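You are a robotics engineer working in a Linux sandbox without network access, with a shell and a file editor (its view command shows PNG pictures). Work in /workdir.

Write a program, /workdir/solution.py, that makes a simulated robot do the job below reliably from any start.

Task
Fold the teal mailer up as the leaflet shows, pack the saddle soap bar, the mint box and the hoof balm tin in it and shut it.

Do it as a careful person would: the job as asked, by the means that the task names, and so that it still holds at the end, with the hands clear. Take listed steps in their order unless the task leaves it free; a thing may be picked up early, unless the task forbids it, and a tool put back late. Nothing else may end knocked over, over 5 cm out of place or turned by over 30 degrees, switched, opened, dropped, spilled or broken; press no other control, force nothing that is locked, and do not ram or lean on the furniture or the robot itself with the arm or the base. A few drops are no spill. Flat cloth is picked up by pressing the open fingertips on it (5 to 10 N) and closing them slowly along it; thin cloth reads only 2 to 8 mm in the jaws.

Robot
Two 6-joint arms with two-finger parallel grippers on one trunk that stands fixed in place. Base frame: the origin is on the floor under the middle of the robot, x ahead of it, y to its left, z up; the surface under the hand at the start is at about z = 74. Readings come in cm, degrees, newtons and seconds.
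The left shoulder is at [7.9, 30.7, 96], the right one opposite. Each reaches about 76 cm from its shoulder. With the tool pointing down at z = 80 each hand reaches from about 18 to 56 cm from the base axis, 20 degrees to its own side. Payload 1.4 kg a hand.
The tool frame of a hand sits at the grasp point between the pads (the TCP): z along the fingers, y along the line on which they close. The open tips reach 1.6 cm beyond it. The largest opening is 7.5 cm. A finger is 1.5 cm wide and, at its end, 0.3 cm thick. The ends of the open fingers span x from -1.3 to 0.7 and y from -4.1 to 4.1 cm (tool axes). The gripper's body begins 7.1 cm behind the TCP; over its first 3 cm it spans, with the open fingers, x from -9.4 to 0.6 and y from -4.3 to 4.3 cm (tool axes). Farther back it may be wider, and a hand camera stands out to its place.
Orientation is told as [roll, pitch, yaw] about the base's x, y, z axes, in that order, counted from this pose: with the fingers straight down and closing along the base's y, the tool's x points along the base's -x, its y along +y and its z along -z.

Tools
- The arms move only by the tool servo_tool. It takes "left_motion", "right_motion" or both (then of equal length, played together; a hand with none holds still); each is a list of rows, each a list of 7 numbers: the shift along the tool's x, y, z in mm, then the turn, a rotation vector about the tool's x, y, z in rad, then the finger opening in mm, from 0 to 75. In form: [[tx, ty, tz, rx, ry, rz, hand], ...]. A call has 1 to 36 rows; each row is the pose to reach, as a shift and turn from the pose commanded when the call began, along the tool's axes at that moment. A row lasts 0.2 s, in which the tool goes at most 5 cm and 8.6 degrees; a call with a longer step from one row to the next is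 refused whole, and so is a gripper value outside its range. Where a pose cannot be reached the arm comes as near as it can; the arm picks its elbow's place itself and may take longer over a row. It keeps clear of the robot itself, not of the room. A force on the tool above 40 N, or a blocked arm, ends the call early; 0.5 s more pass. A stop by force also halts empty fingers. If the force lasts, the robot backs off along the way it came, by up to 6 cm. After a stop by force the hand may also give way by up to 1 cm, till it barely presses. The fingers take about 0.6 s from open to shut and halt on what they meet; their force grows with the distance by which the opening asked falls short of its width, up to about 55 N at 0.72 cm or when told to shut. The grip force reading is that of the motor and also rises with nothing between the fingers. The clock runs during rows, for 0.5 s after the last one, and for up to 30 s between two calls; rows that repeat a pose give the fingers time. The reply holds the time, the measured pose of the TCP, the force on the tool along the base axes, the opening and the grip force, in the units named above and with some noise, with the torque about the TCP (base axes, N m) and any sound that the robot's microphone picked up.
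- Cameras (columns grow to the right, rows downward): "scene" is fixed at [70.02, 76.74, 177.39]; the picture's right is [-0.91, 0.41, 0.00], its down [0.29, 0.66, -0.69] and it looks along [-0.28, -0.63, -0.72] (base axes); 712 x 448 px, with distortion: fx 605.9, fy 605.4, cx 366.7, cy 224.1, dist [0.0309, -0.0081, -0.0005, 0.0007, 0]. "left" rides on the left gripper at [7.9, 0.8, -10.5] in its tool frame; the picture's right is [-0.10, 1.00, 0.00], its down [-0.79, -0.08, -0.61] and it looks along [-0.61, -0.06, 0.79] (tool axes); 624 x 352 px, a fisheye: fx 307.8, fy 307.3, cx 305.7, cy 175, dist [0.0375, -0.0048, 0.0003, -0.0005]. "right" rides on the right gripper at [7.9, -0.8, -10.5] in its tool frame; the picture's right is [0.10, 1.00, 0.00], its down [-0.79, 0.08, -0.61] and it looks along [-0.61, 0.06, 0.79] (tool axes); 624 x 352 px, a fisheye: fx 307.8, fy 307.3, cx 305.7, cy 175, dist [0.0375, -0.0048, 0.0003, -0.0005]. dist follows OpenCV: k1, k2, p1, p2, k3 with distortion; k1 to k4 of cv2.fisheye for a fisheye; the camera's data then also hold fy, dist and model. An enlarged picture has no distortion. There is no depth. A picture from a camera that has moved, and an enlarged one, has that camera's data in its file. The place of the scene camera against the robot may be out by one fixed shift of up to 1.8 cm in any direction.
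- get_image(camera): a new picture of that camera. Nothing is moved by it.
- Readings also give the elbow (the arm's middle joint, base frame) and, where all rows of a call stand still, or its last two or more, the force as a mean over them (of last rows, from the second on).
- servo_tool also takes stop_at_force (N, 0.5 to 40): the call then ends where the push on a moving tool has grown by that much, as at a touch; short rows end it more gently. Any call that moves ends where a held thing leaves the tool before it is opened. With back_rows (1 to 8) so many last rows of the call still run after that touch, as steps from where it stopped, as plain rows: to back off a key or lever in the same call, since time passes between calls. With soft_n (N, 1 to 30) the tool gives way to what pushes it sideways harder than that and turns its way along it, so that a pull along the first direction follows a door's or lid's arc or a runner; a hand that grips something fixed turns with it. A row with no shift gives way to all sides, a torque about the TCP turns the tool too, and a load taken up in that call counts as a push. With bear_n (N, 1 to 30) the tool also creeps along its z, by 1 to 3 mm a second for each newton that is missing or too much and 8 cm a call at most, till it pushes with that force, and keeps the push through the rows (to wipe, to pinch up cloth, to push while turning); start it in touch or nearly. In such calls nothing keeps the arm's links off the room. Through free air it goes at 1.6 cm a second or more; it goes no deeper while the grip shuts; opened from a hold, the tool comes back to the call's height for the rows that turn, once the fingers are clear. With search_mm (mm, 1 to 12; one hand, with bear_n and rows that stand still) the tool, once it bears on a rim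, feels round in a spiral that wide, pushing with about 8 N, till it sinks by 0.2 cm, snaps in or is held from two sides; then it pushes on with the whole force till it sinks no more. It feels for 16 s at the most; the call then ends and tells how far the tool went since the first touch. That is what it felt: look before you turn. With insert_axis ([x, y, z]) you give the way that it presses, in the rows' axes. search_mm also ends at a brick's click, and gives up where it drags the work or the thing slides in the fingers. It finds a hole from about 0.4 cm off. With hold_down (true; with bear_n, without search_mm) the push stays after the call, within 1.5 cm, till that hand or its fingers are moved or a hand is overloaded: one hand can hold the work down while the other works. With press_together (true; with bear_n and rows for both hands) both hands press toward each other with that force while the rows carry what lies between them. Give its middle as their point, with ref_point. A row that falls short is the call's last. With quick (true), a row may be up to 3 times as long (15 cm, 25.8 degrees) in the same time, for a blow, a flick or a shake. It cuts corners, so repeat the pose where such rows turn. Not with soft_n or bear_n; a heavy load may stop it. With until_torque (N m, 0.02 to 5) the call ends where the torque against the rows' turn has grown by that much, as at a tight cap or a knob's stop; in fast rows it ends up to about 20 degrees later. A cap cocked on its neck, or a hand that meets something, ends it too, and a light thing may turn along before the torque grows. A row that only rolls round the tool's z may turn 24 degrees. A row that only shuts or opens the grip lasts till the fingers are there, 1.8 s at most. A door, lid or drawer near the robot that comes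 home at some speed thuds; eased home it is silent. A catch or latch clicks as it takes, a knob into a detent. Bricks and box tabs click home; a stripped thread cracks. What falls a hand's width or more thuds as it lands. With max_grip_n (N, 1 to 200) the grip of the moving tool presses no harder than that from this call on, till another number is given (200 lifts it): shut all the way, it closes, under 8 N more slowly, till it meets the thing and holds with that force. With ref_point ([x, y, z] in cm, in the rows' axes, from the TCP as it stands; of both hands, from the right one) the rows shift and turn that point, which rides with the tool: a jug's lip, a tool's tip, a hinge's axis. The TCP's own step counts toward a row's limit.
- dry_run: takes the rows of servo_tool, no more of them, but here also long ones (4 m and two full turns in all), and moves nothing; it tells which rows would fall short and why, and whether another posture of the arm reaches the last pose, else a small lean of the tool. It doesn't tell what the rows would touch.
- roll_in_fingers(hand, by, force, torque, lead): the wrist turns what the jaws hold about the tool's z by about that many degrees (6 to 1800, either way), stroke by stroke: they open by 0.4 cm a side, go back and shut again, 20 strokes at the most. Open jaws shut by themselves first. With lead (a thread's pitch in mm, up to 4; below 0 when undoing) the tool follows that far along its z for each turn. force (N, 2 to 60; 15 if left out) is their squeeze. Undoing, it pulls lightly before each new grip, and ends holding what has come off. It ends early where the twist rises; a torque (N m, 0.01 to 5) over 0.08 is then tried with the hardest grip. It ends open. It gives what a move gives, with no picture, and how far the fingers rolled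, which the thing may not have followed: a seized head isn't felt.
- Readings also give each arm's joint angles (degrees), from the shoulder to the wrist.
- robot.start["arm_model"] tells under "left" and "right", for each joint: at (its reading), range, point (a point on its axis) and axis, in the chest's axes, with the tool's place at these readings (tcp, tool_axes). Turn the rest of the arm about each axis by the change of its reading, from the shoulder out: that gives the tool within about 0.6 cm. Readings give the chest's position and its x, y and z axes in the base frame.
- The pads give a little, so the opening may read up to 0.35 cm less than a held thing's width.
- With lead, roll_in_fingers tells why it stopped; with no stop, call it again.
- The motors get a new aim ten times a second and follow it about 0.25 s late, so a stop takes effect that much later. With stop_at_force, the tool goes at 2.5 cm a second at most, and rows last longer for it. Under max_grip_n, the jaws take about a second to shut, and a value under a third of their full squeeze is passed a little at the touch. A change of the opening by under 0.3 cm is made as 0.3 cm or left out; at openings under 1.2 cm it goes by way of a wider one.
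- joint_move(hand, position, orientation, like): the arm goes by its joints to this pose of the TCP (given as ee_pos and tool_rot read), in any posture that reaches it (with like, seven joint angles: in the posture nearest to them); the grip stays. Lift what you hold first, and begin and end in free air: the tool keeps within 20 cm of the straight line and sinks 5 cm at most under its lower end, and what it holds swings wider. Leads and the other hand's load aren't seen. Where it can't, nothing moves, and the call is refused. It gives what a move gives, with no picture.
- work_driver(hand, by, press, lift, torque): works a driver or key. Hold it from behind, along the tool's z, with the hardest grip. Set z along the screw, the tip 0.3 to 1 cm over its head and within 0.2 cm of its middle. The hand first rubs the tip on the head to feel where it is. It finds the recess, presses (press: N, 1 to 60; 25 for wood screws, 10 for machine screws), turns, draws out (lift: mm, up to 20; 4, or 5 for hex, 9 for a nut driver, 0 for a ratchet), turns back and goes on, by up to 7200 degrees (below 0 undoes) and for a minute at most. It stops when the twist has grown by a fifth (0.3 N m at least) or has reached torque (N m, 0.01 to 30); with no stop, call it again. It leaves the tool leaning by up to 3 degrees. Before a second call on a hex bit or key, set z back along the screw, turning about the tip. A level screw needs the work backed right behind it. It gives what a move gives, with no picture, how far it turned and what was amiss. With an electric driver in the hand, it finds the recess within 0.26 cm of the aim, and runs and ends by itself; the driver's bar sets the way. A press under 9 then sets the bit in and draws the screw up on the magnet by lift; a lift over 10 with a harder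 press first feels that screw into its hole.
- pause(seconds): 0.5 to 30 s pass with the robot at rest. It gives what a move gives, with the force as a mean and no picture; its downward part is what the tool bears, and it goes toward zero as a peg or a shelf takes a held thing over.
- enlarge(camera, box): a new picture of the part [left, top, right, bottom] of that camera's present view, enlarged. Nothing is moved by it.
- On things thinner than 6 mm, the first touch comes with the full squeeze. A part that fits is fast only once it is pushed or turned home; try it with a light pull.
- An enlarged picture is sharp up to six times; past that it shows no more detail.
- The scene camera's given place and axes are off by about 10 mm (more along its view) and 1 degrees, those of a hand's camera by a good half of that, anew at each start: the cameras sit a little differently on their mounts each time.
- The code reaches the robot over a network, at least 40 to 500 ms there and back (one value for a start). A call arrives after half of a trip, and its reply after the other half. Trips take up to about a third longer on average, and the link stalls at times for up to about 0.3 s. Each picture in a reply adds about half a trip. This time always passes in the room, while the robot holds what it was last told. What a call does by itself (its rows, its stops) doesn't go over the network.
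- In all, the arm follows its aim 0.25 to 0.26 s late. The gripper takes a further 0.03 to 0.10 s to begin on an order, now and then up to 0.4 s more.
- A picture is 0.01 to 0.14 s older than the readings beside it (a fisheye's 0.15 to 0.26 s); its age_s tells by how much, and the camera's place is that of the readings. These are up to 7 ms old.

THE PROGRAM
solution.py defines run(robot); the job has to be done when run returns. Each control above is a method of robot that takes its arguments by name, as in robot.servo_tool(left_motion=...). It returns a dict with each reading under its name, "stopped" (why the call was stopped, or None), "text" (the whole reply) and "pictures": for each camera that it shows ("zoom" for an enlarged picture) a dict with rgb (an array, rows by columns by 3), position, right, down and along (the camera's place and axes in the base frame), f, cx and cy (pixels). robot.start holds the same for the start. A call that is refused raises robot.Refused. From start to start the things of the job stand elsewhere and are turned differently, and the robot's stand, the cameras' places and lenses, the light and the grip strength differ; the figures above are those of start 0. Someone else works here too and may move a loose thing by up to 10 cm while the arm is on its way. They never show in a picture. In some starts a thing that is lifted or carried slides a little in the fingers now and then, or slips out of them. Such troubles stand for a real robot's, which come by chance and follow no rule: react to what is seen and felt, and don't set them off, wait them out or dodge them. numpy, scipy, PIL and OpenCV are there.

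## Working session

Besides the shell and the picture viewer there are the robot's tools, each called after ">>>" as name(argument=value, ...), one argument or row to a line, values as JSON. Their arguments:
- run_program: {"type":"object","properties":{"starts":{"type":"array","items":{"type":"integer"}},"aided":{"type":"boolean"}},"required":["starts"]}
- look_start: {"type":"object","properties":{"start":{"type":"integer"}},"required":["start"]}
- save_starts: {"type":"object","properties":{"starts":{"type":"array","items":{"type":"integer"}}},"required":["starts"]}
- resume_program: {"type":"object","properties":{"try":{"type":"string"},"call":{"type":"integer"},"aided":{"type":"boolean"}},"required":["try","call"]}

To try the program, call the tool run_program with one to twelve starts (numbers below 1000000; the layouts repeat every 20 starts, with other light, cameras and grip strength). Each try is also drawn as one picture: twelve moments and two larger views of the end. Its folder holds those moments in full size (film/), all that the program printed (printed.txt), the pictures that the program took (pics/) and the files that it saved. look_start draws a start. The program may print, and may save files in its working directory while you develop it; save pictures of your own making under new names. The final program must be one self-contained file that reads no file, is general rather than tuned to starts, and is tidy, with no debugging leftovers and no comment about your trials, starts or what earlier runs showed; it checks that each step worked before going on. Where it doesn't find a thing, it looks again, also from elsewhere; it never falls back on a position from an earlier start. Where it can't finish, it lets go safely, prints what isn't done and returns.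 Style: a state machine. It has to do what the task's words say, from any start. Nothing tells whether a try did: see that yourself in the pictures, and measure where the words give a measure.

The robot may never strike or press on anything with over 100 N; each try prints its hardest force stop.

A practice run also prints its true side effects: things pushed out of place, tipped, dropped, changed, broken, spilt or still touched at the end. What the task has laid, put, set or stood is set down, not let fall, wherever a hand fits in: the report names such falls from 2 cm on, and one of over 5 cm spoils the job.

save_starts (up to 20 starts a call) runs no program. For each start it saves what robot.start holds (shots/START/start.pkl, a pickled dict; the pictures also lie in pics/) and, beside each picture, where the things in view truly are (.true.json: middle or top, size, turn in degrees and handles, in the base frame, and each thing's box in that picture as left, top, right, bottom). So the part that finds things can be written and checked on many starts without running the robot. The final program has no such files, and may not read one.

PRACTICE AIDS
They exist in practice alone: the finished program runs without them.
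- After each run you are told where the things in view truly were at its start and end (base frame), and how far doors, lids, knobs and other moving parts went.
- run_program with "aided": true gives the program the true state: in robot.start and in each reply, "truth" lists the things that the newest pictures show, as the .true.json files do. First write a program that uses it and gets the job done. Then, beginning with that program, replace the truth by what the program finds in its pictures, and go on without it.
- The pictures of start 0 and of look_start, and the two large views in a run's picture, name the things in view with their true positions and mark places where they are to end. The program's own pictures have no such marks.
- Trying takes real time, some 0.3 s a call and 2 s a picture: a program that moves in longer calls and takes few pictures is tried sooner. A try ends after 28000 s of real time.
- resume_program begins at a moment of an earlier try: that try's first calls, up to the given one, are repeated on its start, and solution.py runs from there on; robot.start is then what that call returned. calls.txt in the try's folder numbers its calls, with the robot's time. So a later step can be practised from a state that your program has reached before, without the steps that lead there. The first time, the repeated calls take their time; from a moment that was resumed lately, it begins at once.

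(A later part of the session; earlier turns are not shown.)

```bash
cd /workdir && cat src/b_model.py
```

```text
# ---------------------------------------------------------------- the mailer

CARD = 0.27
HALF_WIDTH, HALF_DEPTH, HEIGHT = 9.33, 5.15, 6.3
EAR_HINGE, EAR_END = 8.99, 13.58
WING_HINGE, WING_END = 8.21, 13.5
FRONT_END, LID_HINGE, TUCK_HINGE, TUCK_END = 11.39, 11.44, 21.48, 27.12
TOP_HINGE, INNER_HINGE, INNER_END = 15.63, 16.3, 22.23
LID_LENGTH = TUCK_HINGE - LID_HINGE

Panel = namedtuple('Panel', 'parent pivot axis outline')


def mailer_panels():
    """The blank's panels, parents first, with their outlines as they lie flat."""
    panels = {}

    def add(name, parent, pivot, axis, outline):
        panels[name] = Panel(parent, vec(*pivot, CARD / 2), vec(*axis, 0), np.array(outline, float))

    def both(half):
        return half + [(-x, y) for x, y in half[::-1]]

    add('base', None, (0, 0), (1, 0), both([(HALF_WIDTH, -HALF_DEPTH), (HALF_WIDTH, HALF_DEPTH)]))
    add('front', 'base', (0, -HALF_DEPTH), (-1, 0),
        both([(0.3, -10.34), (0.8, -10.6), (1.12, -FRONT_END), (EAR_HINGE, -FRONT_END), (EAR_HINGE, -HALF_DEPTH)]))
    add('back', 'base', (0, HALF_DEPTH), (1, 0), both([(EAR_HINGE, HALF_DEPTH), (EAR_HINGE, LID_HINGE)]))
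    add('lid', 'back', (0, LID_HINGE), (1, 0), both([(WING_HINGE, LID_HINGE), (WING_HINGE, TUCK_HINGE)]))
    add('tuck', 'lid', (0, TUCK_HINGE), (1, 0),
        both([(7.68, TUCK_HINGE), (7.68, 24.9), (7.52, 25.75), (7.0, 26.52), (6.28, 26.98), (5.5, TUCK_END)]))
    ear = [(EAR_HINGE, 5.5), (13.2, 5.5), (EAR_END, 5.88), (EAR_END, 9.62), (11.15, 11.04), (EAR_HINGE, 11.18)]
    flaps = [
        ('front ear', 'front', EAR_HINGE, [(x, -y) for x, y in ear[::-1]]),
        ('back ear', 'back', EAR_HINGE, ear),
        ('wing', 'lid', WING_HINGE, [(WING_HINGE, 11.78), (9.43, 12.02), (10.68, 12.72), (11.78, 13.7),
                                     (12.8, 14.95), (WING_END, 16), (WING_END, 18.8), (WING_HINGE, 20.78)]),
        ('outer', 'base', HALF_WIDTH, [(HALF_WIDTH, -HALF_DEPTH), (9.8, -5.28), (TOP_HINGE, -5.28),
                                       (TOP_HINGE, 5.28), (9.8, 5.28), (HALF_WIDTH, HALF_DEPTH)]),
        ('top', '{} outer', TOP_HINGE, [(TOP_HINGE, -4.86), (INNER_HINGE, -4.83),
                                        (INNER_HINGE, 4.83), (TOP_HINGE, 4.86)]),
        ('inner', '{} top', INNER_HINGE, [(INNER_HINGE, -4.83), (INNER_END, -4.5),
                                          (INNER_END, 4.5), (INNER_HINGE, 4.83)])]
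    for hand, side in SIDE.items():
        for name, parent, hinge, outline in flaps:
            add(f'{hand} {name}', parent.format(hand), (side * hinge, 0), (0, -side),
                [(side * x, y) for x, y in outline[::side]])
    return panels


PANELS = mailer_panels()
NAMES = list(PANELS)
CHART_SCALE, CHART_HALF = 40, 30


def panel_chart():
    """A raster of the flat blank that holds each panel's number, and -1 beside the card."""
    chart = np.full((2 * CHART_HALF * CHART_SCALE,) * 2, -1, np.int16)
    for number, panel in reversed(list(enumerate(PANELS.values()))):
        cv2.fillPoly(chart, [np.round((panel.outline + CHART_HALF) * CHART_SCALE).astype(np.int32)], number)
    return chart


CHART = panel_chart()


def panel_at(points):
    cell = np.clip((points[..., :2] + CHART_HALF) * CHART_SCALE + 0.5, 0, len(CHART) - 1).astype(int)
    return CHART[cell[..., 1], cell[..., 0]]


def rim_samples(step=0.45):
    """Points on both faces along all panels' rims: panel number, place on the flat blank, direction."""
    rows = []
    for number, panel in enumerate(PANELS.values()):
        for a, b in zip(panel.outline, np.roll(panel.outline, -1, 0)):
            count = int(np.linalg.norm(b - a) / step)
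            rows += [(number, *(a + (b - a) * (i + 0.5) / count), z, *unit(b - a), 0)
                     for i in range(count) for z in (0, CARD)]
    rows = np.array(rows)
    rows = rows[(np.abs(rows[:, 1]) < INNER_END - 0.1) | (np.abs(rows[:, 2]) > 1.3)]      # the tabs are white
    return rows[:, 0].astype(int), rows[:, 1:4], rows[:, 4:]


RIM_PANEL, RIM_POINT, RIM_DIRECTION = rim_samples()


class Mailer:
    """The mailer's place on the table (x, y, yaw) and the angle of each crease."""

    def __init__(self, values):
        self.values = {**dict.fromkeys(NAMES[1:], 0.0), **values}
        self.R, self.origin = rot(EZ, self['yaw']), vec(self['x'], self['y'], TABLE)
        frames = {}
        for name, panel in PANELS.items():
            R, t = frames.get(panel.parent, (self.R, self.origin))
            fold = rot(panel.axis, self[name]) if panel.parent else np.eye(3)
            frames[name] = R @ fold, t + R @ (panel.pivot - fold @ panel.pivot)
        self.turns, self.shifts = (np.array(part) for part in zip(*frames.values()))

    def __getitem__(self, key):
        return self.values[key]

    def but(self, changes):
        return Mailer({**self.values, **changes})

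    def world(self, point):
        return self.origin + np.asarray(point, float) @ self.R.T

    def local(self, point):
        return (point - self.origin) @ self.R

    def place(self, numbers, points):
        """Where points of the flat blank, each on its panel, now are in the room."""
        return np.einsum('...ij,...j->...i', self.turns[numbers], points) + self.shifts[numbers]

    def cast(self, eye, rays):
        """For each ray: the distance to the card, and whether it meets a teal face there and not a cut edge."""
        eyes = np.einsum('pi,pij->pj', eye - self.shifts, self.turns)[:, None]
        rays = np.einsum('ni,pij->pnj', rays, self.turns)
        faces = (vec(0, CARD)[:, None, None] - eyes[..., 2]) / (rays[..., 2] + 1e-9)
        near, far = faces.min(0), faces.max(0)
        first, second = (panel_at(eyes + rays * t[..., None]) for t in (near, far))
        own = np.arange(len(NAMES))[:, None]
        distance = np.where(first == own, near, np.where(second == own, far, np.inf))
        distance[near <= 0] = np.inf
        hit, column = distance.argmin(0), np.arange(rays.shape[1])
        distance = distance[hit, column]
        return distance, np.isfinite(distance) & (first[hit, column] >= 0)


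# ---------------------------------------------------------------- pictures

class View:
    """A hand camera's picture with the camera's pose and the joint readings that go with it."""

    def __init__(self, hand, picture, q, lead, pose):
        self.hand, self.q, self.lead = hand, q, lead
        self.eye, self.axes = pose
        self.focal, self.centre = vec(picture['f'], picture['fy']), vec(picture['cx'], picture['cy'])
        self.lens = np.r_[np.asarray(picture['dist'])[::-1], 1]
        self.rgb = np.asarray(picture['rgb'])
        colour = self.rgb.astype(np.float32)
        red, green, blue = np.moveaxis(colour, -1, 0)
        bright = colour.mean(-1)
        self.teal = ((green + blue) / 2 - red) / (bright + 20)
        grey = (np.ptp(cv2.blur(colour, (3, 3)), axis=-1) < 0.2 * bright + 8) & (bright < 130)
        robot = cv2.morphologyEx(grey.astype(np.uint8), cv2.MORPH_OPEN, np.ones((5, 5), np.uint8))
        self.hidden = cv2.dilate(robot, np.ones((7, 7), np.uint8)).astype(np.float32)

    def project(self, points, pose=None):
        eye, axes = pose or (self.eye, self.axes)
        p = (points - eye) @ axes
        off = np.linalg.norm(p[..., :2], axis=-1, keepdims=True) + 1e-9
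        angle = np.minimum(np.arctan2(off, p[..., 2:]), 1.6)
        return self.centre + self.focal * p[..., :2] / off * angle * np.polyval(self.lens, angle ** 2)

    def rays(self, pixels):
        p = (pixels - self.centre) / self.focal
        off = angle = np.linalg.norm(p, axis=-1, keepdims=True) + 1e-9
        for _ in range(5):
            angle = off / np.polyval(self.lens, np.minimum(angle, 1.6) ** 2)
        return np.concatenate([p / off * np.sin(angle), np.cos(angle)], -1) @ self.axes.T


def sample(image, pixels, outside=np.nan):
    pixels = np.ascontiguousarray(pixels, np.float32)
    return cv2.remap(image, pixels, None, cv2.INTER_LINEAR, borderMode=cv2.BORDER_CONSTANT, borderValue=outside)


Edges = namedtuple('Edges', 'index target normal offset found')


def match_edges(view, mailer, reach, chosen=None):
    """Where the teal ends in the picture, within reach pixels of each rim point that should show it."""
    index = np.arange(len(RIM_PANEL)) if chosen is None else np.flatnonzero(chosen)
    points = mailer.place(RIM_PANEL[index], RIM_POINT[index])
    pixels = view.project(points)
    along = view.project(mailer.place(RIM_PANEL[index], RIM_POINT[index] + 0.1 * RIM_DIRECTION[index])) - pixels
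    normal = unit(along)[:, ::-1] * [1, -1]
    sides = np.concatenate([pixels - 0.7 * normal, pixels + 0.7 * normal])
    distance, teal = (part.reshape(2, -1) for part in mailer.cast(view.eye, view.rays(sides)))
    keep = (teal[0] != teal[1]) & (distance.min(0) > np.linalg.norm(points - view.eye, axis=1) - 0.6)
    keep &= (sample(view.hidden, pixels[None], 1)[0] < 0.5) & (np.linalg.norm(along, axis=1) > 0.2)
    index, pixels, normal = index[keep], pixels[keep], (normal * np.where(teal[:1].T, 1, -1))[keep]
    if not len(index):
        return Edges(index, pixels, normal, np.zeros(0), np.zeros(0, bool))
    steps = np.arange(-reach - 2.5, reach + 2.6, 0.5)
    profile = np.nan_to_num(sample(view.teal, pixels[:, None] + normal[:, None] * steps[:, None]))
    drop = profile[:, :-4] - profile[:, 4:]
    score = np.where(profile[:, :-10] > 0.2, drop[:, 3:-3], 0) * (1 - 0.3 * np.abs(steps[5:-5]) / reach)
    best, row = score.argmax(1), np.arange(len(index))
    before, peak, after = (drop[row, best + k] for k in (2, 3, 4))
    offset = steps[5:-5][best] + 0.25 * np.clip((before - after) / np.minimum(before - 2 * peak + after, -1e-6), -2, 2)
    return Edges(index, pixels + normal * offset[:, None], normal, offset, score[row, best] > 0.1)


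def edge_errors(view, mailer, edges, pose=None):
    pixels = view.project(mailer.place(RIM_PANEL[edges.index], RIM_POINT[edges.index]), pose)
    return ((pixels - edges.target) * edges.normal).sum(1)[edges.found]


def robust_step(errors, x, spread, scale):
    """Two reweighted Gauss-Newton steps on errors(x), with x held near 0 by its spread; also x's information."""
    for _ in range(2):
        error = errors(x)
        jacobian = np.stack([(errors(x + step) - error) / 0.01 for step in 0.01 * np.eye(len(x))], 1)
        weighted = jacobian.T / (1 + (error / scale) ** 2) / (4 * scale) ** 2
        information = weighted @ jacobian
        x = x - np.linalg.solve(information + np.diag(spread ** -2.0), weighted @ error + x / spread ** 2)
    return x, information


def nudged(pose, x):
    return pose[0] + x[:3], rotvec(x[3:]) @ pose[1]


def fit_camera(view, mailer):
    """Moves the view's camera till the mailer fits its picture; gives the count of edge points that agree."""
    start, x = (view.eye, view.axes), np.zeros(6)
    for reach in (36, 28, 20, 14, 9, 5, 3, 2):
        edges = match_edges(view, mailer, reach)
        x, view.information = robust_step(lambda y: edge_errors(view, mailer, edges, nudged(start, y)),
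                                          x, vec(2, 2, 2, 5, 5, 5), max(reach / 4, 0.6))
        view.eye, view.axes = nudged(start, x)
    agree = (np.abs(edge_errors(view, mailer, edges)) < 1.2).sum()
    return agree if agree > 0.7 * len(edges.index) else 0


MAP_X, MAP_Y = np.arange(0, 90, 0.5), np.arange(-75, 75, 0.5)
MAP_POINTS = np.stack([*np.meshgrid(MAP_X, MAP_Y), np.full((len(MAP_Y), len(MAP_X)), TABLE)], -1)


def search_blank(views):
    """The flat blank's rough place, by sliding its shape over the pictures as laid on the table."""
    evidence = 0
    for view in views:
        pixels = view.project(MAP_POINTS)
        evidence = evidence + np.clip(5 * sample(view.teal, pixels, 0), -1, 1) * (sample(view.hidden, pixels, 1) < 0.5)
    evidence = np.pad(evidence.astype(np.float32), 60)
    grid = np.stack([*np.meshgrid(*[np.arange(-60, 61) * 0.5] * 2), np.zeros((121, 121))], -1)
    results = []
    for yaw in range(-180, 180, 4):
        shape = (panel_at(grid @ rot(EZ, yaw)) >= 0).astype(np.float32)
        scores = cv2.matchTemplate(evidence, 2 * shape - cv2.dilate(shape, np.ones((13, 13))), cv2.TM_CCORR)
        _, score, _, (column, row) = cv2.minMaxLoc(scores)
        results.append((score / shape.sum(), MAP_X[column], MAP_Y[row], yaw))
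    score, x, y, yaw = max(results)
    return Mailer({'x': x, 'y': y, 'yaw': yaw}) if score > 0.3 else None


def calibrate(arms, views, mailer):
    """Fits both arms' errors and the blank's place to views whose cameras were fitted to that blank.
    Gives the blank and each view's misfit; the views' cameras are moved along with the blank."""
    whiten = [np.linalg.cholesky(np.linalg.inv(np.linalg.inv(view.information + 1e-3 * np.eye(6))
                                               + np.diag(vec(0.05, 0.05, 0.05, 0.12, 0.12, 0.12) ** 2))).T
              for view in views]
    seen = [(mailer.local(view.eye), mailer.R.T @ view.axes) for view in views]

    def misfits(x):
        for arm, errors in zip(arms.values(), x[3:].reshape(2, -1)):
            arm.errors = Arm.PRIOR + errors * Arm.SPREAD
        origin, R, rows = vec(x[0], x[1], TABLE), rot(EZ, x[2]), []
        for view, (eye, axes), weight in zip(views, seen, whiten):
            arm = arms[view.hand]
            view.eye, view.axes = origin + R @ eye, R @ axes
            eye, axes = arm.camera(view.q + arm.deviation(view.q, view.lead))
            rows.append(weight @ np.r_[eye - view.eye, logrot(axes @ view.axes.T)])
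        return np.array(rows)

    first = np.r_[mailer['x'], mailer['y'], mailer['yaw'],
                  np.ravel([(arm.errors - Arm.PRIOR) / Arm.SPREAD for arm in arms.values()])]
    x = least_squares(lambda y: np.r_[misfits(y).ravel(), y[3:]], first, method='lm', ftol=1e-4).x
    return mailer.but({'x': x[0], 'y': x[1], 'yaw': x[2]}), np.sqrt((misfits(x) ** 2).mean(1))
```

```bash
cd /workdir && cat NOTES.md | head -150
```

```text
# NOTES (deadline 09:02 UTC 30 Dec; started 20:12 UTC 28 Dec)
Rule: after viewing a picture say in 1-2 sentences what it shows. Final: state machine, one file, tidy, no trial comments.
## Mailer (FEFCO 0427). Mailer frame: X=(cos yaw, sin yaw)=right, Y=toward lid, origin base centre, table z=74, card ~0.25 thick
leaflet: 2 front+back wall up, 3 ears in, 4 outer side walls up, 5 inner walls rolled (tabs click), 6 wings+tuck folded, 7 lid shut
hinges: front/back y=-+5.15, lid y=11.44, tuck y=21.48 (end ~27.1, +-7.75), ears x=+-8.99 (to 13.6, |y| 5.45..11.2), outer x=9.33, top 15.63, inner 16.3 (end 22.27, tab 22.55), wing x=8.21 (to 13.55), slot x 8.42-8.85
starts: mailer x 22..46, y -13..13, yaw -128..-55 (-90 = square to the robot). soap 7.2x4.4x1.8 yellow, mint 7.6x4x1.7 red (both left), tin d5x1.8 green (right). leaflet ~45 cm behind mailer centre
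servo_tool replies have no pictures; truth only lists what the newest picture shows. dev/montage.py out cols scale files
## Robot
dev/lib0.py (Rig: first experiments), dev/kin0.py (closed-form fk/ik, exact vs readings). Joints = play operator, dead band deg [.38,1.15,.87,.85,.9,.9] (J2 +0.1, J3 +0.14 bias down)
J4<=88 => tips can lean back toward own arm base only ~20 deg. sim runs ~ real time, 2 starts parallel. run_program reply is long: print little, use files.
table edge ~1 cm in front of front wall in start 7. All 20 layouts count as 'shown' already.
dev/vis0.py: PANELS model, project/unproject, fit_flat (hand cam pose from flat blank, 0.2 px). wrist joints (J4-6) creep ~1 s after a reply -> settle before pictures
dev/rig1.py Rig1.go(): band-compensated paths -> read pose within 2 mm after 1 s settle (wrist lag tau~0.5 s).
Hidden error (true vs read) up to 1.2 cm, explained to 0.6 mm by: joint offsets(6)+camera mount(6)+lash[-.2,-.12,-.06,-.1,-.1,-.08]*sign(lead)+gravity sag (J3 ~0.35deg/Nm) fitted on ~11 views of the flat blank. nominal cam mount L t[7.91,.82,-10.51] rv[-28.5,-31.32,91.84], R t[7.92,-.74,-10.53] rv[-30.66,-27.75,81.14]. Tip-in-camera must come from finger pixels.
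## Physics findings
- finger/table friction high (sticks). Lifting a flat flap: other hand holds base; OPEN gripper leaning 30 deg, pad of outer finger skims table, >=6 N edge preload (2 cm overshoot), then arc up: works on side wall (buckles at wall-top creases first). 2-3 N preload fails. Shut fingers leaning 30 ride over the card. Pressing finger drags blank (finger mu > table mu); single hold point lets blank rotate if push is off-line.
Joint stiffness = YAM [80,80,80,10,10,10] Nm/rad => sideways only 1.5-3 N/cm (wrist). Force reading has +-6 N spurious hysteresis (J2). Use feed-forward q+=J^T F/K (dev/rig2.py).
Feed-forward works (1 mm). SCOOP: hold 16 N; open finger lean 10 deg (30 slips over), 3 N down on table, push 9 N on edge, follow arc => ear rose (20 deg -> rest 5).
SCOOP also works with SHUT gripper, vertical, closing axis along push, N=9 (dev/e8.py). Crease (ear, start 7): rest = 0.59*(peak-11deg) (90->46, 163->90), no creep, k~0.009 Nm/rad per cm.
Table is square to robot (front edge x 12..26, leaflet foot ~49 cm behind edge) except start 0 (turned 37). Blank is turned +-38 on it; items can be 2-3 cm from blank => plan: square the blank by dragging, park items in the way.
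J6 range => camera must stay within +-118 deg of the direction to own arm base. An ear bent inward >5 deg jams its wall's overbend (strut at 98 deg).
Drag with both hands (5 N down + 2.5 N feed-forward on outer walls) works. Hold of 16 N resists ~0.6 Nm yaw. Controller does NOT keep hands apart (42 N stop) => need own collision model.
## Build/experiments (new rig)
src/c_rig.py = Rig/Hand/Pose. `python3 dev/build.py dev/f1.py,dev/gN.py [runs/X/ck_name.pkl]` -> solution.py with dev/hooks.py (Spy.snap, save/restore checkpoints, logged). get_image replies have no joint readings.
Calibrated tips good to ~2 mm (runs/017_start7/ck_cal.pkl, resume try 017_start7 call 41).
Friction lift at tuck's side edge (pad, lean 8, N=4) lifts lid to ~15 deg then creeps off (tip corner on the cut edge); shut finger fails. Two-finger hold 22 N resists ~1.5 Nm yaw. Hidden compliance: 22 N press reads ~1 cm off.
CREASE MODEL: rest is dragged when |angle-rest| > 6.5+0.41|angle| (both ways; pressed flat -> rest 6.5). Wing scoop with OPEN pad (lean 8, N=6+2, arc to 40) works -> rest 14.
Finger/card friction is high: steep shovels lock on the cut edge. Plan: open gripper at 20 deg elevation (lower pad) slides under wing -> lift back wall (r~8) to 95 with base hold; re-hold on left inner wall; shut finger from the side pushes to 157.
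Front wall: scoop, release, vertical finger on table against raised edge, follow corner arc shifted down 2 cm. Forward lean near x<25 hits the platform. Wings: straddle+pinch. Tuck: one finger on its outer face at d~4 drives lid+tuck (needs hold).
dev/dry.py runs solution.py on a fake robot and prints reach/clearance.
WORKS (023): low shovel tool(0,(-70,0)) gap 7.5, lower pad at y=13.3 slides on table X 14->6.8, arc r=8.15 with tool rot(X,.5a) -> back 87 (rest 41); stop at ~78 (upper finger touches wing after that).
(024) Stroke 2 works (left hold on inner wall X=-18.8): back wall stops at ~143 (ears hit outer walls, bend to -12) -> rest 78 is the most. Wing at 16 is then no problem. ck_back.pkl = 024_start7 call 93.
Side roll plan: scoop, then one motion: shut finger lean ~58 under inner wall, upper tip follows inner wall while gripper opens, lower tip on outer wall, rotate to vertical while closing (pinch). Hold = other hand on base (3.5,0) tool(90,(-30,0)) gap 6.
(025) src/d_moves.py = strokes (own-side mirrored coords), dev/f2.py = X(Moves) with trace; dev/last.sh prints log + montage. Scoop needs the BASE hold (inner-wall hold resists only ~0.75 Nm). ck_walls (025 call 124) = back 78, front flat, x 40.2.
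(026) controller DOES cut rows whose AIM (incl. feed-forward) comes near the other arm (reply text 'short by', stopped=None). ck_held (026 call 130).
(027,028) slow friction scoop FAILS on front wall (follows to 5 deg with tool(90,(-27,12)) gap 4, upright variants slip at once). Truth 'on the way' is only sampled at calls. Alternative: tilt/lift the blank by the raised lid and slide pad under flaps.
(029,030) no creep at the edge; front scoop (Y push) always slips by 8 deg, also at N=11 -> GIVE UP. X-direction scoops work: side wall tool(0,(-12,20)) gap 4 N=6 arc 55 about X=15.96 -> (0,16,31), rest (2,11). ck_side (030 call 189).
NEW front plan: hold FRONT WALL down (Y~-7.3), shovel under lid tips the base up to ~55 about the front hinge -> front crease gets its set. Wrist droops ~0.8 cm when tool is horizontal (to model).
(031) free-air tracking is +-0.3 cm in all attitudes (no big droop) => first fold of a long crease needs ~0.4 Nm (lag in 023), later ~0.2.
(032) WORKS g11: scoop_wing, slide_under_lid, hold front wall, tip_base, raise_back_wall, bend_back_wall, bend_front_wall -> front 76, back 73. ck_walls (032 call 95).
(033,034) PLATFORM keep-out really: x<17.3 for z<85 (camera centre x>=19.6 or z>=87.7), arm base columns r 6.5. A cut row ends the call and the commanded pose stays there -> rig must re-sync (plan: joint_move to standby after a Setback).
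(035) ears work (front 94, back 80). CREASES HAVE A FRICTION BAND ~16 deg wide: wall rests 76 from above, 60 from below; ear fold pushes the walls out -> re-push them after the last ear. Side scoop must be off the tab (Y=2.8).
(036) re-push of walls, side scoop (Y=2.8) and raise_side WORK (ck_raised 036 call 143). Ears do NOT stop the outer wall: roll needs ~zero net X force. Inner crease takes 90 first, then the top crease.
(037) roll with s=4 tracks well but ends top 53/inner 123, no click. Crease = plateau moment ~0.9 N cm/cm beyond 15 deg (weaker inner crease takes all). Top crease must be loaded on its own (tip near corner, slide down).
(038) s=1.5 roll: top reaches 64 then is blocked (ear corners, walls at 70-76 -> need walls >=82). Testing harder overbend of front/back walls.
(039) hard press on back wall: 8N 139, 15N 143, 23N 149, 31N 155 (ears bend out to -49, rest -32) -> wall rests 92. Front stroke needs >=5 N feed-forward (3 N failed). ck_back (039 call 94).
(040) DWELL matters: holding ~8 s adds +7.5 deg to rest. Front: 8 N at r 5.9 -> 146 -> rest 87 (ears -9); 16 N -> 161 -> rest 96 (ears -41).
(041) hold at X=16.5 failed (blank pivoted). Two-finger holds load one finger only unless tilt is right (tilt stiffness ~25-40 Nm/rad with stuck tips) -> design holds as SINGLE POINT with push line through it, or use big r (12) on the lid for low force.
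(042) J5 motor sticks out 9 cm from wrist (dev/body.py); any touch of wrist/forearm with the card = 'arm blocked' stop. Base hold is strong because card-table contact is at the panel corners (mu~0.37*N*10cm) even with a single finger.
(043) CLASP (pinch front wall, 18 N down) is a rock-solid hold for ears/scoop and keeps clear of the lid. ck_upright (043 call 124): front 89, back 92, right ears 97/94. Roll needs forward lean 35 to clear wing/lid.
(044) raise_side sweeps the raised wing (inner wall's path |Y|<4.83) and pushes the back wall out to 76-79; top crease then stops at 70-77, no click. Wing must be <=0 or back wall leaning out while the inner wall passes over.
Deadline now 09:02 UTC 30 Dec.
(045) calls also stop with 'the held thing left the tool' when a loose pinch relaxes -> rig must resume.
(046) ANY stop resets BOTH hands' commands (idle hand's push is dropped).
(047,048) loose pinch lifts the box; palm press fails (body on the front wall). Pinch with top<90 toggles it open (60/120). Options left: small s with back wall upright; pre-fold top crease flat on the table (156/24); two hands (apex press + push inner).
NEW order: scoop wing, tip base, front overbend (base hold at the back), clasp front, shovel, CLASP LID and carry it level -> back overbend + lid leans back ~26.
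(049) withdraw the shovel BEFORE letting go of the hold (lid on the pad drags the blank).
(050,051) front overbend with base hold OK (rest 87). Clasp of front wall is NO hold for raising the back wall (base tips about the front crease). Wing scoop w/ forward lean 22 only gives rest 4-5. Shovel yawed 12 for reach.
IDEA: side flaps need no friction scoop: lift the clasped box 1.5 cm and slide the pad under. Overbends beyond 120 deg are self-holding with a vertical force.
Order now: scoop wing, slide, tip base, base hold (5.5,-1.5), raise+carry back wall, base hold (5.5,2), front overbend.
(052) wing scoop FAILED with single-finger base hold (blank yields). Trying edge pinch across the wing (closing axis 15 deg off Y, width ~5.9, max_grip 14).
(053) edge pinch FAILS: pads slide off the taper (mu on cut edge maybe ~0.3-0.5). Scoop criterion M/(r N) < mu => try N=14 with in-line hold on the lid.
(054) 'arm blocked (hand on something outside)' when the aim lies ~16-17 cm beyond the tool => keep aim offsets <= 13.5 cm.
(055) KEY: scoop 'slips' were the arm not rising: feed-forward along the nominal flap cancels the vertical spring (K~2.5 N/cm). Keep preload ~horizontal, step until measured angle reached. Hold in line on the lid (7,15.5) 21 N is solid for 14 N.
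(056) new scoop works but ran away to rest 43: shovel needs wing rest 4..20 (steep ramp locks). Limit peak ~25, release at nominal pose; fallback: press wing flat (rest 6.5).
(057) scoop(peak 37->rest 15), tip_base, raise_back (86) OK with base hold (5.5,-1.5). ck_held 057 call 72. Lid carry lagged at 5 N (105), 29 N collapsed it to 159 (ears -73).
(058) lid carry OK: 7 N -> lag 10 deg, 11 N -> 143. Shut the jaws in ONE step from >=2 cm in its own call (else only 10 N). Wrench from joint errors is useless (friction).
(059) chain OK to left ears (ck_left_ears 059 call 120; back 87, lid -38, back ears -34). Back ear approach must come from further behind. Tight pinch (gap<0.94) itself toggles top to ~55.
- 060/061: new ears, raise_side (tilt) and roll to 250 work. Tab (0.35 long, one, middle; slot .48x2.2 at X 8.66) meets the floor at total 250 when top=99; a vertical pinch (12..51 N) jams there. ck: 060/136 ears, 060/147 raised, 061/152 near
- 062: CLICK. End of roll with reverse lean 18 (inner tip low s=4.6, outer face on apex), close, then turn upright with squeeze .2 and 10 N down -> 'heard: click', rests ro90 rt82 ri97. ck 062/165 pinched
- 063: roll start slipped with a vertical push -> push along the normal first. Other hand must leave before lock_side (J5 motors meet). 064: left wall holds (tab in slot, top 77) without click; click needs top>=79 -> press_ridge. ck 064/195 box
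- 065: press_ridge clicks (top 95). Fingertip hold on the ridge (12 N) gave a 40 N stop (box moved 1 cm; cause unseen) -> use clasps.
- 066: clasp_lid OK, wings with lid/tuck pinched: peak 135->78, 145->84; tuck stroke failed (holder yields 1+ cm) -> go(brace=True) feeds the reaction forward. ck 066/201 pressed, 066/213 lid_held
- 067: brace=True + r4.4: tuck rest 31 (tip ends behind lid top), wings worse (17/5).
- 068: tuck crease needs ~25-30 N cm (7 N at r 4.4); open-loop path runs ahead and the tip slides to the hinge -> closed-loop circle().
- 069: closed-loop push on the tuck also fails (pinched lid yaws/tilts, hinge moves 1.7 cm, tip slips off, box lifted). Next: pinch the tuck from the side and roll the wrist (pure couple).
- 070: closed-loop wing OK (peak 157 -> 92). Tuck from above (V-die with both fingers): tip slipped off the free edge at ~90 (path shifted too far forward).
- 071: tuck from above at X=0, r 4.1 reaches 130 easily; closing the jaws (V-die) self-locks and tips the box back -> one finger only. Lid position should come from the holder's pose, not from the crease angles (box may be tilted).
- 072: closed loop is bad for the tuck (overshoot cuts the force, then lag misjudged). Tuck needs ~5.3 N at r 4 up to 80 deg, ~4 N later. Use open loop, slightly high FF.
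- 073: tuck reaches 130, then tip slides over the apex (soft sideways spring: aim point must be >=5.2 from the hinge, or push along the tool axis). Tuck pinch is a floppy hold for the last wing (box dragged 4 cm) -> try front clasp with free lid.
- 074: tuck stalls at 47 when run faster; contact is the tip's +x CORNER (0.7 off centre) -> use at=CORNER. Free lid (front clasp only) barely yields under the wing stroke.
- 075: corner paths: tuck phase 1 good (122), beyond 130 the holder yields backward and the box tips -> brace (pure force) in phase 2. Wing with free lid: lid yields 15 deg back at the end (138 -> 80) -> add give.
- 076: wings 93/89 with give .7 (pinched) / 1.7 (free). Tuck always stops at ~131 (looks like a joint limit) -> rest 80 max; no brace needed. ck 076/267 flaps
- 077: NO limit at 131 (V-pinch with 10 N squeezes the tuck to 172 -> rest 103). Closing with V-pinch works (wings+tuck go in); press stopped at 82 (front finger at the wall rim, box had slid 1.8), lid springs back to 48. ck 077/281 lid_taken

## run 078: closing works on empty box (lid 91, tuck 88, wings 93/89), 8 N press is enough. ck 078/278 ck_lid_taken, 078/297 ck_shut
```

```bash
cd /workdir/dev && for f in build.py f1.py f2.py hooks.py dry.py lab.py body.py short.sh last.sh montage.py; do echo "## $f"; cat $f; done
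```

```text
## build.py
"""build.py [experiment.py [checkpoint.pkl]] -> solution.py (no argument: the final program)"""
import sys,glob,base64,zlib,pickle
s=''.join(open(f).read() for f in sorted(glob.glob('/workdir/src/*.py')))
if len(sys.argv)>1:
    s+=open('/workdir/dev/hooks.py').read()
    if len(sys.argv)>2:
        b=open(sys.argv[2],'rb').read(); s+=f"CHECKPOINT={base64.b64encode(zlib.compress(b))!r}\n"; print('resume at call',pickle.loads(b)['n'])
    else: s+='CHECKPOINT=None\n'
    s+=''.join(open(f).read() for f in sys.argv[1].split(','))
open('/workdir/solution.py','w').write(s); compile(s,'solution.py','exec')
## f1.py
def P(m,tip,R,gap=0.,push=(0,0,0),at=TIP):
    R=m.R@R; return Pose(m.world(tip)-R@(np.array(at,float)-TIP),R,gap,m.R@np.array(push,float),np.array(at,float))
VIEWS=[((12,-4,16),0,(0,0)),((5,0,8),0,(-30,0)),((10,3,10),60,(0,0)),((8,0,8),80,(-40,0)),((6,-5,9),45,(-18,18)),((6,6,10),0,(0,25)),((3,-2,8),-45,(0,5)),((8,-11,8),0,(0,30)),((16,0,7),20,(10,0))]
def mir(s,tip,yaw,lean): return (s*tip[0],tip[1],tip[2]),tool(s*yaw,(s*lean[0],lean[1]))
def standby(m,h): return P(m,*mir(SIDE[h],(25,-6,18),0,(0,0)))
def calibration(rig,m):
    rig.move({h:[standby(m,h)] for h in HANDS}); V=[]
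    for h in HANDS:
        for v in VIEWS:
            rig.move({h:[P(m,*mir(SIDE[h],*v),gap=7.5)]},speed=3,turn=6,rest=5); V.append(rig.view(h))
        rig.move({h:[standby(m,h)]},speed=3,turn=6)
    n=[fit_camera(v,m) for v in V]; print(np.array(n)); V=[v for v,k in zip(V,n) if k>40]
    m,mis=calibrate(rig.hands,V,m); print(m['x'],m['y'],m['yaw'],mis)
    for h in HANDS: print(rig.hands[h].errors)
    rig.wait(1)
    for h,a in rig.hands.items(): a.pose=a.measured(rig.reply)._replace(gap=a.pose.gap); a.q=a.joints(a.pose)[0]
    return m
class X:
    """experiment context: the mailer is followed by truth plus the calibration's offset"""
    def __init__(s,robot):
        s.rig,more=restore(robot); s.spy=s.rig.robot; s.m=Mailer(more['m']); t=s.spy.mailer()
        s.off=more.get('off') or {k:s.m[k]-t[k] for k in ('x','y','yaw')}
    def snap(s,tag='',**kw):
        t=s.spy.snap(tag,**kw); s.m=t.but({k:t[k]+s.off[k] for k in s.off}); return s.m
    def P(s,*a,**k): return P(s.m,*a,**k)
    def go(s,left=None,right=None,**kw): s.rig.move({h:p for h,p in (('left',left),('right',right)) if p is not None},**kw)
    def rep(s,h,tag=''): report(s.rig,s.m,h,tag)
    def tip(s,h):
        p=s.rig.at(h); return s.m.local(p.tip+p.R@(s.rig.hands[h].pose.at-TIP))
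    def save(s,name): save(name,s.rig,m=s.m.values,off=s.off)
    def press(s,h,xy,R,gap=0,n=20,above=6):
        p=lambda z,f=0:s.P((*xy,z),R,gap,(0,0,-f))
        s.go(**{h:[p(above)]}); s.go(**{h:[p(1.2),p(.4),p(.4,n)]},speed=1.2,rest=1)
    def lift(s,h,up=6):
        p=s.rig.hands[h].pose._replace(push=np.zeros(3)); s.go(**{h:[p,p._replace(tip=p.tip+up*EZ)]})
def tipzoom(x,h,half=30):
    a=x.rig.hands[h]; p=a.seat[1].T@(a.pose.at-a.seat[0]); off=np.hypot(*p[:2]); u,v=vec(306,175)+308*p[:2]/off*np.arctan2(off,p[2])
    x.spy.enlarge(camera=h,box=[int(u-half*1.5),int(v-half),int(u+half*1.5),int(v+half)])
## f2.py
def standby(): return Pose(vec(25,-6,18),tool(),0.)
class X(Moves):
    """experiment context: the mailer is followed by truth plus the calibration's offset"""
    def __init__(s,robot):
        rig,more=restore(robot); super().__init__(rig,Mailer(more['m'])); s.spy=rig.robot; t=s.spy.mailer(); s.trace=None
        s.off=more.get('off') or {k:s.mailer[k]-t[k] for k in ('x','y','yaw')}
    def look(s,tag='',assume=None,**kw):
        t=s.spy.snap(tag,**kw)
        if globals().get('DRY'): s.mailer=s.mailer.but(assume or {}); CARDS['m']=s.mailer
        else: s.mailer=s.mailer.but({**(assume or {}),**{SHORT[n[12:]]:t[SHORT[n[12:]]] for n in s.spy.new if n[12:] in SHORT},**{k:t[k]+s.off[k] for k in s.off}})
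    def go(s,hand,*poses,**o):
        super().go(hand,*poses,**o)
        if s.trace is not None and (np.abs(poses[-1].push).max()>0 or s.trace.get('all')):
            s.spy.snap(f'{hand[0]}{s.where(hand).round(1)} e{(s.where(hand)-poses[-1].tip).round(1)} g{s.rig.at(hand).gap:.2f}/{s.rig.reply.get(hand+"_finger_force",0):.0f}',**{k:v for k,v in s.trace.items() if k not in('all','tip')})
            if s.trace.get('tip'): tipzoom(s,hand,s.trace['tip']); print('#tip')
    def save(s,name): save(name,s.rig,m=s.mailer.values,off=s.off)
def tipzoom(x,h,half=30):
    a=x.rig.hands[h]; p=a.seat[1].T@(a.pose.at-a.seat[0]); off=np.hypot(*p[:2]); u,v=vec(306,175)+308*p[:2]/off*np.arctan2(off,p[2])
    x.spy.enlarge(camera=h,box=[int(u-half*1.5),int(v-half),int(u+half*1.5),int(v+half)])
def wrench(x,h,about=None):
    a=x.rig.hands[h]; q=read_joints(x.rig.reply,h); qa=inverse(a.side,a.aim.tip,a.aim.R)[0]; d=qa-q+DROOP; tq=STIFFNESS*(d-a.lead); c=forward(a.side,q)
    p=c.tcp+c.R@TIP if about is None else x.mailer.world(about)
    J=np.c_[np.cross(c.axes,p-c.origins)/100,c.axes]; w=np.linalg.solve(J,tq)
    return f"F{(w[:3]@x.mailer.R).round(1)} M{(100*w[3:]@x.mailer.R).round(0)}"
## hooks.py


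# ================================================================ development hooks
import sys, pickle, base64, time, traceback, zlib
np.set_printoptions(precision=2, suppress=True, linewidth=170)
SHORT={'front wall':'front','back wall':'back','lid':'lid','tuck flap':'tuck'}
for _h in HANDS:
    SHORT.update({f'{_h} front ear':f'{_h} front ear',f'{_h} back ear':f'{_h} back ear',f'{_h} lid wing':f'{_h} wing',f'{_h} outer wall':f'{_h} outer',f'{_h} wall top':f'{_h} top',f'{_h} inner wall':f'{_h} inner'})
def abbr(n): return ''.join(w[0] for w in n.split()) if ' ' in n else n
class Spy:
    """Counts calls and keeps the newest truth."""
    def __init__(s,robot,n=0):
        s.robot=robot; s.n=n; s.start=robot.start; s.Refused=robot.Refused; s.truth={}; s.take(robot.start); s.time=robot.start.get('time',0); s.scene=robot.start['pictures'].get('scene')
    def take(s,r):
        s.new={t['name']:t for t in r.get('truth',[]) or []}; s.truth.update(s.new); s.time=r.get('time',getattr(s,'__dict__').get('time',0))
    def __getattr__(s,name):
        def call(**kw):
            r=getattr(s.robot,name)(**kw); s.n+=1
            if r.get('pictures'): s.take(r)
            s.time=r.get('time',s.time)
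            extra=[l for l in r['text'].splitlines() if any(w in l.lower() for w in ('sound','click','heard','thud','short','could not','left the'))]
            if r.get('stopped') or extra: print('   !',s.n,r.get('stopped'),[e[:200] for e in extra])
            return r
        return call
    def mailer(s):
        m=s.truth['teal mailer']; v={'x':m['centre'][0],'y':m['centre'][1],'yaw':m['yaw']}
        v.update({SHORT[n[12:]]:t['now'] for n,t in s.truth.items() if n[12:] in SHORT and 'now' in t})
        return Mailer(v)
    def snap(s,tag='',at=(0,3,4),half=17):
        c=s.scene; d=s.mailer().world(at)-c['position']; z=d@c['along']; u=c['cx']+c['f']*(d@c['right'])/z; v=c['cy']+c['f']*(d@c['down'])/z; r=half*c['f']/z
        s.enlarge(camera='scene',box=[int(b) for b in (max(0,u-r*1.5),max(0,v-r),min(712,u+r*1.5),min(448,v+r))])
        m=s.mailer(); seen={SHORT.get(n[12:]) for n in s.new}
        print(f"#{s.n} t{s.time:.0f} {tag} M({m['x']},{m['y']},{m['yaw']:.0f}) tilt{s.truth['teal mailer'].get('tilt')}",' '.join(f"{abbr(k)}{'=' if k in seen else '~'}{m[k]:.0f}" for k in NAMES[1:] if abs(m[k])>0.6),'?',','.join(abbr(k) for k in ('front','back','lid','tuck') if k not in seen))
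        return m
def save(name,rig,**more):
    spy=rig.robot; rig.robot=None; reply=rig.reply; rig.reply={k:v for k,v in reply.items() if k!='pictures'}
    scene={k:v for k,v in spy.scene.items() if k!='rgb'}
    open(f'ck_{name}.pkl','wb').write(pickle.dumps(dict(n=spy.n,hands={h:a.__dict__|{'pose':tuple(a.pose),'aim':tuple(a.aim)[:2]} for h,a in rig.hands.items()},reply=rig.reply,sounds=rig.sounds,scene=scene,truth=spy.truth,more=more)))
    rig.robot=spy; rig.reply=reply; print('saved',name,'call',spy.n)
def restore(robot):
    d=pickle.loads(zlib.decompress(base64.b64decode(CHECKPOINT))); rig=Rig.__new__(Rig); rig.robot=Spy(robot,d['n']); rig.robot.scene=d['scene']; rig.robot.truth=d['truth']
    rig.reply=d['reply']; rig.sounds=d['sounds']; rig.hands={}
    for h,a in d['hands'].items():
        rig.hands[h]=Hand.__new__(Hand); rig.hands[h].__dict__.update(a); rig.hands[h].pose=Pose(*a['pose']); rig.hands[h].aim=Pose(*a['aim'],a['pose'][2]); rig.adrift=False
    return rig,d['more']
def report(rig,m,hand,tag=''):
    p=rig.at(hand); w=rig.hands[hand].pose
    print(f"  {tag} {hand[0]} tip={m.local(p.tip)} e={(p.tip-w.tip)@m.R} dR={(logrot(p.R@w.R.T)@m.R).round(0)} g={p.gap}")
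def keep_view(rig,hand,tag):
    v=rig.view(hand); m=rig.robot.mailer()
    pickle.dump(dict(hand=hand,picture=dict(rgb=v.rgb,f=v.focal[0],fy=v.focal[1],cx=v.centre[0],cy=v.centre[1],dist=v.lens[:-1][::-1]),q=v.q,lead=v.lead,pose=(v.eye,v.axes),truth=m.values),open(f'view_{rig.robot.n:03d}_{tag}.pkl','wb'))
    return v
def logged(body):
    def run(robot):
        out=sys.stdout; sys.stdout=open('log.txt','w',buffering=1)
        try: body(robot)
        except Exception: print(traceback.format_exc()[-900:])
        finally: sys.stdout=out
    return run
## dry.py
"""Runs solution.py on an ideal robot and reports reach margins and clearances."""
import sys,os,pickle,numpy as np
from scipy.spatial import cKDTree
os.makedirs('/tmp/dry',exist_ok=True); os.chdir('/tmp/dry')
G={'__name__':'sol'}; exec(compile(open('/workdir/solution.py').read(),'solution.py','exec'),G); globals().update({k:v for k,v in G.items() if not k.startswith('__')})
exec(open('/workdir/dev/body.py').read())
def card_cloud(m,names):
    g=np.stack([*np.meshgrid(np.arange(-23,23,.4),np.arange(-12,28,.4))],-1).reshape(-1,2); n=panel_at(g); k=np.isin(n,[NAMES.index(a) for a in names]); g=np.c_[g[k],np.full(k.sum(),CARD/2)]
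    return m.place(n[k],g),n[k]
class Fake:
    class Refused(Exception): pass
    def __init__(s,start,state=None):
        s.start=start; s.t=0; s.n=state['n'] if state else 0; s.m=None; s.all=False
        s.aim={h:(state['hands'][h]['aim'] if state else forward(SIDE[h],read_joints(start,h))[:2]) for h in HANDS}; s.gap={h:(state['hands'][h]['pose'][2] if state else 7.5) for h in HANDS}
    def reply(s):
        r={'time':s.t,'stopped':None,'text':'','pictures':{}}
        for h in HANDS:
            q=inverse(SIDE[h],*s.aim[h])[0]; r[h+'_joint angles']=np.insert(q,2,0); r[h+'_finger_gap']=s.gap[h]
        return r
    def servo_tool(s,**k):
        s.n+=1; a0=dict(s.aim); rows={h:k[h+'_motion'] for h in HANDS if h+'_motion' in k}; n=len(next(iter(rows.values()))); s.t+=n*.2+.7
        for i in range(n):
            for h in rows:
                r=np.array(rows[h][i]); s.aim[h]=(a0[h][0]+a0[h][1]@r[:3]/10,a0[h][1]@rotvec(np.degrees(r[3:6]))); s.gap[h]=r[6]/10
        return s.reply()
    def pause(s,seconds): s.n+=1; s.t+=seconds; return s.reply()
    def enlarge(s,**k): s.n+=1; return s.reply()
play0=Rig.play; CARDS={'m':None,'names':os.environ.get('CARDS','').split(',') if os.environ.get('CARDS') else []}; G['CARDS']=CARDS
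def play(rig,steps,**o):
    W={}; n=len(next(iter(steps.values())))
    def low(k,v,i,what):
        if k not in W or v<W[k][0]: W[k]=(v,i,what)
    card=card_cloud(CARDS['m'],CARDS['names']) if CARDS['m'] is not None and CARDS['names'] else None
    tree=card and cKDTree(card[0])
    import copy; twin={h:copy.copy(a) for h,a in rig.hands.items()}
    for i in range(n):
        C={}; A={h:cloud(a.side,inverse(a.side,*(a.aim_at(steps[h][i]) if h in steps else a.aim)[:2])[0],a.pose.gap) for h,a in twin.items()}
        for h,a in rig.hands.items():
            p=steps[h][i] if h in steps else a.pose; q,mg=a.joints(p); C[h]=c=cloud(a.side,q,p.gap)
            if h not in steps: continue
            low('reach',mg,i,f'{h[0]} {q.round(0)}')
            k=c[:,4]>0; z=c[k,2]-c[k,3]-TABLE; low('table',z.min(),i,h[0]+PART[int(c[k,4][z.argmin()])])
            for e in (c,A[h]):
                k=e[:,4]<6; d=np.minimum(np.linalg.norm(np.maximum(np.abs(e[k,:3]-vec(0,0,80))-vec(17.3,43,5),0),axis=1),np.hypot(np.maximum(np.hypot(e[k,0]-6,np.abs(e[k,1])-30)-6.5,0),np.maximum(e[k,2]-98,0)))-e[k,3]*np.where(e[k,4]==4,1.28,1); low('platform',d.min(),i,h[0]+PART[int(e[k,4][d.argmin()])])
            if card:
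                k=c[:,4]>0; d,j=tree.query(c[k,:3]); d=d-c[k,3]-CARD/2; low('card',d.min(),i,f'{h[0]}{PART[int(c[k,4][d.argmin()])]}/{NAMES[card[1][j[d.argmin()]]]}')
        for key,a,b in (('hands',C['left'],C['right']),('aims',A['left'],A['right']),('aims',C['left'],A['right']),('aims',A['left'],C['right'])):
            d=np.linalg.norm(a[:,None,:3]-b[None,:,:3],axis=-1)-a[:,None,3]-b[None,:,3]; u,v=np.unravel_index(d.argmin(),d.shape); low(key,d.min(),i,PART[int(a[u,4])]+'/'+PART[int(b[v,4])])
    lim={'reach':8,'table':.25,'platform':1.5,'hands':2.5,'aims':float(os.environ.get('AIMS',2.5)),'card':.4}
    bad=[f'{k} {v:.1f}@{i}/{n} {w}' for k,(v,i,w) in W.items() if v<lim[k]]
    if bad:
        f=sys._getframe(1)
        while f.f_code.co_name in ('move','go','play'): f=f.f_back
        print(f'{f.f_code.co_name}:{f.f_lineno}','; '.join(bad),file=sys.stderr)
    return play0(rig,steps,**o)
Rig.play=play
if __name__=='__main__':
    import zlib,base64
    st=pickle.load(open('/workdir/shots/7/start.pkl','rb')); ck=G.get('CHECKPOINT'); state=ck and pickle.loads(zlib.decompress(base64.b64decode(ck)))
    G['DRY']=True; G["Moves"].where=lambda s,h:s.mailer.local(s.rig.hands[h].pose.tip+s.rig.hands[h].pose.R@(s.rig.hands[h].pose.at-TIP))*vec(SIDE[h],1,1); G["keep_view"]=lambda *a:None
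    f=Fake(st,state); G['run'](f); log=open('log.txt').read()
    print('time',round(f.t)); print(log[-700:] if 'Error' in log else log.splitlines()[-2] if 'Setback' in log else 'ok')
## lab.py
import glob,numpy as np
from scipy.spatial import cKDTree
exec(''.join(open(f).read() for f in sorted(glob.glob('/workdir/src/*.py')))); np.set_printoptions(precision=2,suppress=True,linewidth=200)
MV=Moves(None,None)
def M(x=38,y=0,yaw=-90,**k): return Mailer({'x':x,'y':y,'yaw':yaw,**{a.replace('_',' '):b for a,b in k.items()}})
def margin(pose,m,hand='right',full=False):
    p=MV.placed(hand,pose,m); r=inverse(SIDE[hand],p.tip-p.R@TIP,p.R); return r if full else r[1]
exec(open('/workdir/dev/body.py').read())
_g=np.stack([*np.meshgrid(np.arange(-23,23,.3),np.arange(-12,28,.3))],-1).reshape(-1,2); _n=panel_at(_g); _g,_n=np.c_[_g[_n>=0],np.full((_n>=0).sum(),CARD/2)],_n[_n>=0]
def card_tree(m,skip=()):
    k=~np.isin(_n,[NAMES.index(a) for a in skip]); return cKDTree(m.place(_n[k],_g[k])),_n[k]
def room(c):
    k=c[:,4]<6; e=c[k]
    return (np.minimum(np.linalg.norm(np.maximum(np.abs(e[:,:3]-vec(0,0,80))-vec(17.3,43,5),0),axis=1),np.hypot(np.maximum(np.hypot(e[:,0]-6,np.abs(e[:,1])-30)-6.5,0),np.maximum(e[:,2]-98,0)))-e[:,3]*np.where(e[:,4]==4,1.28,1)).min()
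def body(pose,m,hand='right',fine=True):
    p=MV.placed(hand,pose,m); q,mg=inverse(SIDE[hand],p.tip-p.R@TIP,p.R); return cloud(SIDE[hand],q,pose.gap,fine),mg
def clearance(pose,m,tree,hand='right',tip=False):
    c,_=body(pose,m,hand); H=c if tip else c[c[:,4]>0]
    d,j=tree[0].query(H[:,:3]); d=d-H[:,3]-CARD/2; i=d.argmin(); z=(H[:,2]-H[:,3]-TABLE).min()
    return (round(d[i],2),PART[int(H[i,4])],NAMES[tree[1][j[i]]]) if d[i]<z else (round(z,2),'','table')
def apart(a,b):
    d,j=cKDTree(b[b[:,3]==0,:3]).query(a[:,:3]); r=(d-a[:,3]).min(); bb=b[b[:,3]>0]
    return min(r,(np.linalg.norm(a[:,None,:3]-bb[None,:,:3],axis=-1)-a[:,None,3]-bb[None,:,3]).min())
## body.py
# collision cloud of an arm: x,y,z,radius,part
PART=['tip','finger','body','motor','camera','wrist','arm']
_HC={}
def hand_cloud(gap,side,fine=False):
    key=(round(gap,1),side,fine)
    if key in _HC: return _HC[key]
    P=[]; s1,s2=(.4,.5) if fine else (.9,1.3)
    for d in np.linspace(0,8.7,1+int(8.7/s1)):
        xf=np.interp(d,[0,2,4,6,7.5,8.7],[-.8,-1.6,-2.8,-5.3,-8.5,-9.4])
        for x in np.linspace(xf,.6,2+int((.6-xf)/s2)):
            for s in (-1,1):
                for t in (0,.3+.22*d): P.append((x,s*min(gap/2+t,max(4.3,gap/2+.3+.22*min(d,6))),1.6-d,0,0 if d<(1.5 if fine else 3) else 1))
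    for d in np.linspace(8.7,11.7,1+int(3/s2)):
        for x in np.linspace(-9.4,.6,1+int(10/s2)):
            for y in np.linspace(-4.3,4.3,1+int(8.6/s2)):
                if d<8.8 or x in(-9.4,.6) or abs(y)==4.3: P.append((x,y,1.6-d,0,2))
    for d in (14,15.5,17,18.2): P.append((-4.4,0,1.6-d,3.1,3))
    for t in np.linspace(0,1,10 if fine else 6): P.append((-1.5+9.4*t,-.8*side*t,-13.5+3*t,.6+1.2*(t==1),4))
    _HC[key]=np.array(P); return _HC[key]
def cloud(side,q,gap,fine=False):
    c=forward(side,q); H=hand_cloud(gap,side,fine); P=[np.c_[c.tcp+H[:,:3]@c.R.T,H[:,3:]]]; _,sh,el,kn,wr,_=c.origins; out=-side*c.axes[4]; ax=c.axes[3]
    P.append([(*wr,3.5,5),(*(wr+3*out),3.6,5),(*(wr+5.8*out),3.7,5),(*((wr+kn)/2+2.5*out),2.5,5),(*(wr+kn)/2,3,5),(*(kn+1.2*ax),3.5,5),(*(kn-1.2*ax),3.5,5)])
    P.append([(*(el+(kn-el)*t),3.8,6) for t in np.linspace(.1,.9,8)])
    return np.concatenate(P)
## short.sh
#!/bin/bash
/workdir/dev/last.sh "$@" | sed -E 's/ (lfe|lbe|rfe|rbe|lo|ro|lt|rt|li|ri)[=~][0-9]+//g'
## last.sh
#!/bin/bash
# last.sh [cols scale]: the newest run's log and a montage of its zooms
d=$(ls -d /workdir/runs/* | tail -1); echo $d; cat $d/log.txt
n=$(grep -c '^#' $d/log.txt); python3 /workdir/dev/montage.py /workdir/view/a.png ${1:-3} ${2:-0.62} $(ls $d/pics/*_zoom.png | tail -${3:-$n})
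## montage.py
import sys, cv2, numpy as np
def montage(files, out, cols=2, scale=1.0, labels=None):
    ims=[cv2.imread(f) if isinstance(f,str) else f for f in files]
    h=max(i.shape[0] for i in ims); w=max(i.shape[1] for i in ims)
    rows=(len(ims)+cols-1)//cols
    M=np.zeros((rows*h,cols*w,3),np.uint8)
    for k,i in enumerate(ims):
        r,c=divmod(k,cols)
        M[r*h:r*h+i.shape[0],c*w:c*w+i.shape[1]]=i
        lab=labels[k] if labels else (files[k][-30:] if isinstance(files[k],str) else str(k))
        cv2.putText(M,lab,(c*w+4,r*h+16),0,0.5,(0,0,0),3); cv2.putText(M,lab,(c*w+4,r*h+16),0,0.5,(255,255,255),1)
    if scale!=1: M=cv2.resize(M,None,fx=scale,fy=scale,interpolation=cv2.INTER_AREA if scale<1 else cv2.INTER_CUBIC)
    cv2.imwrite(out,M)
if __name__=='__main__':
    montage(sys.argv[4:],sys.argv[1],int(sys.argv[2]),float(sys.argv[3]))
```

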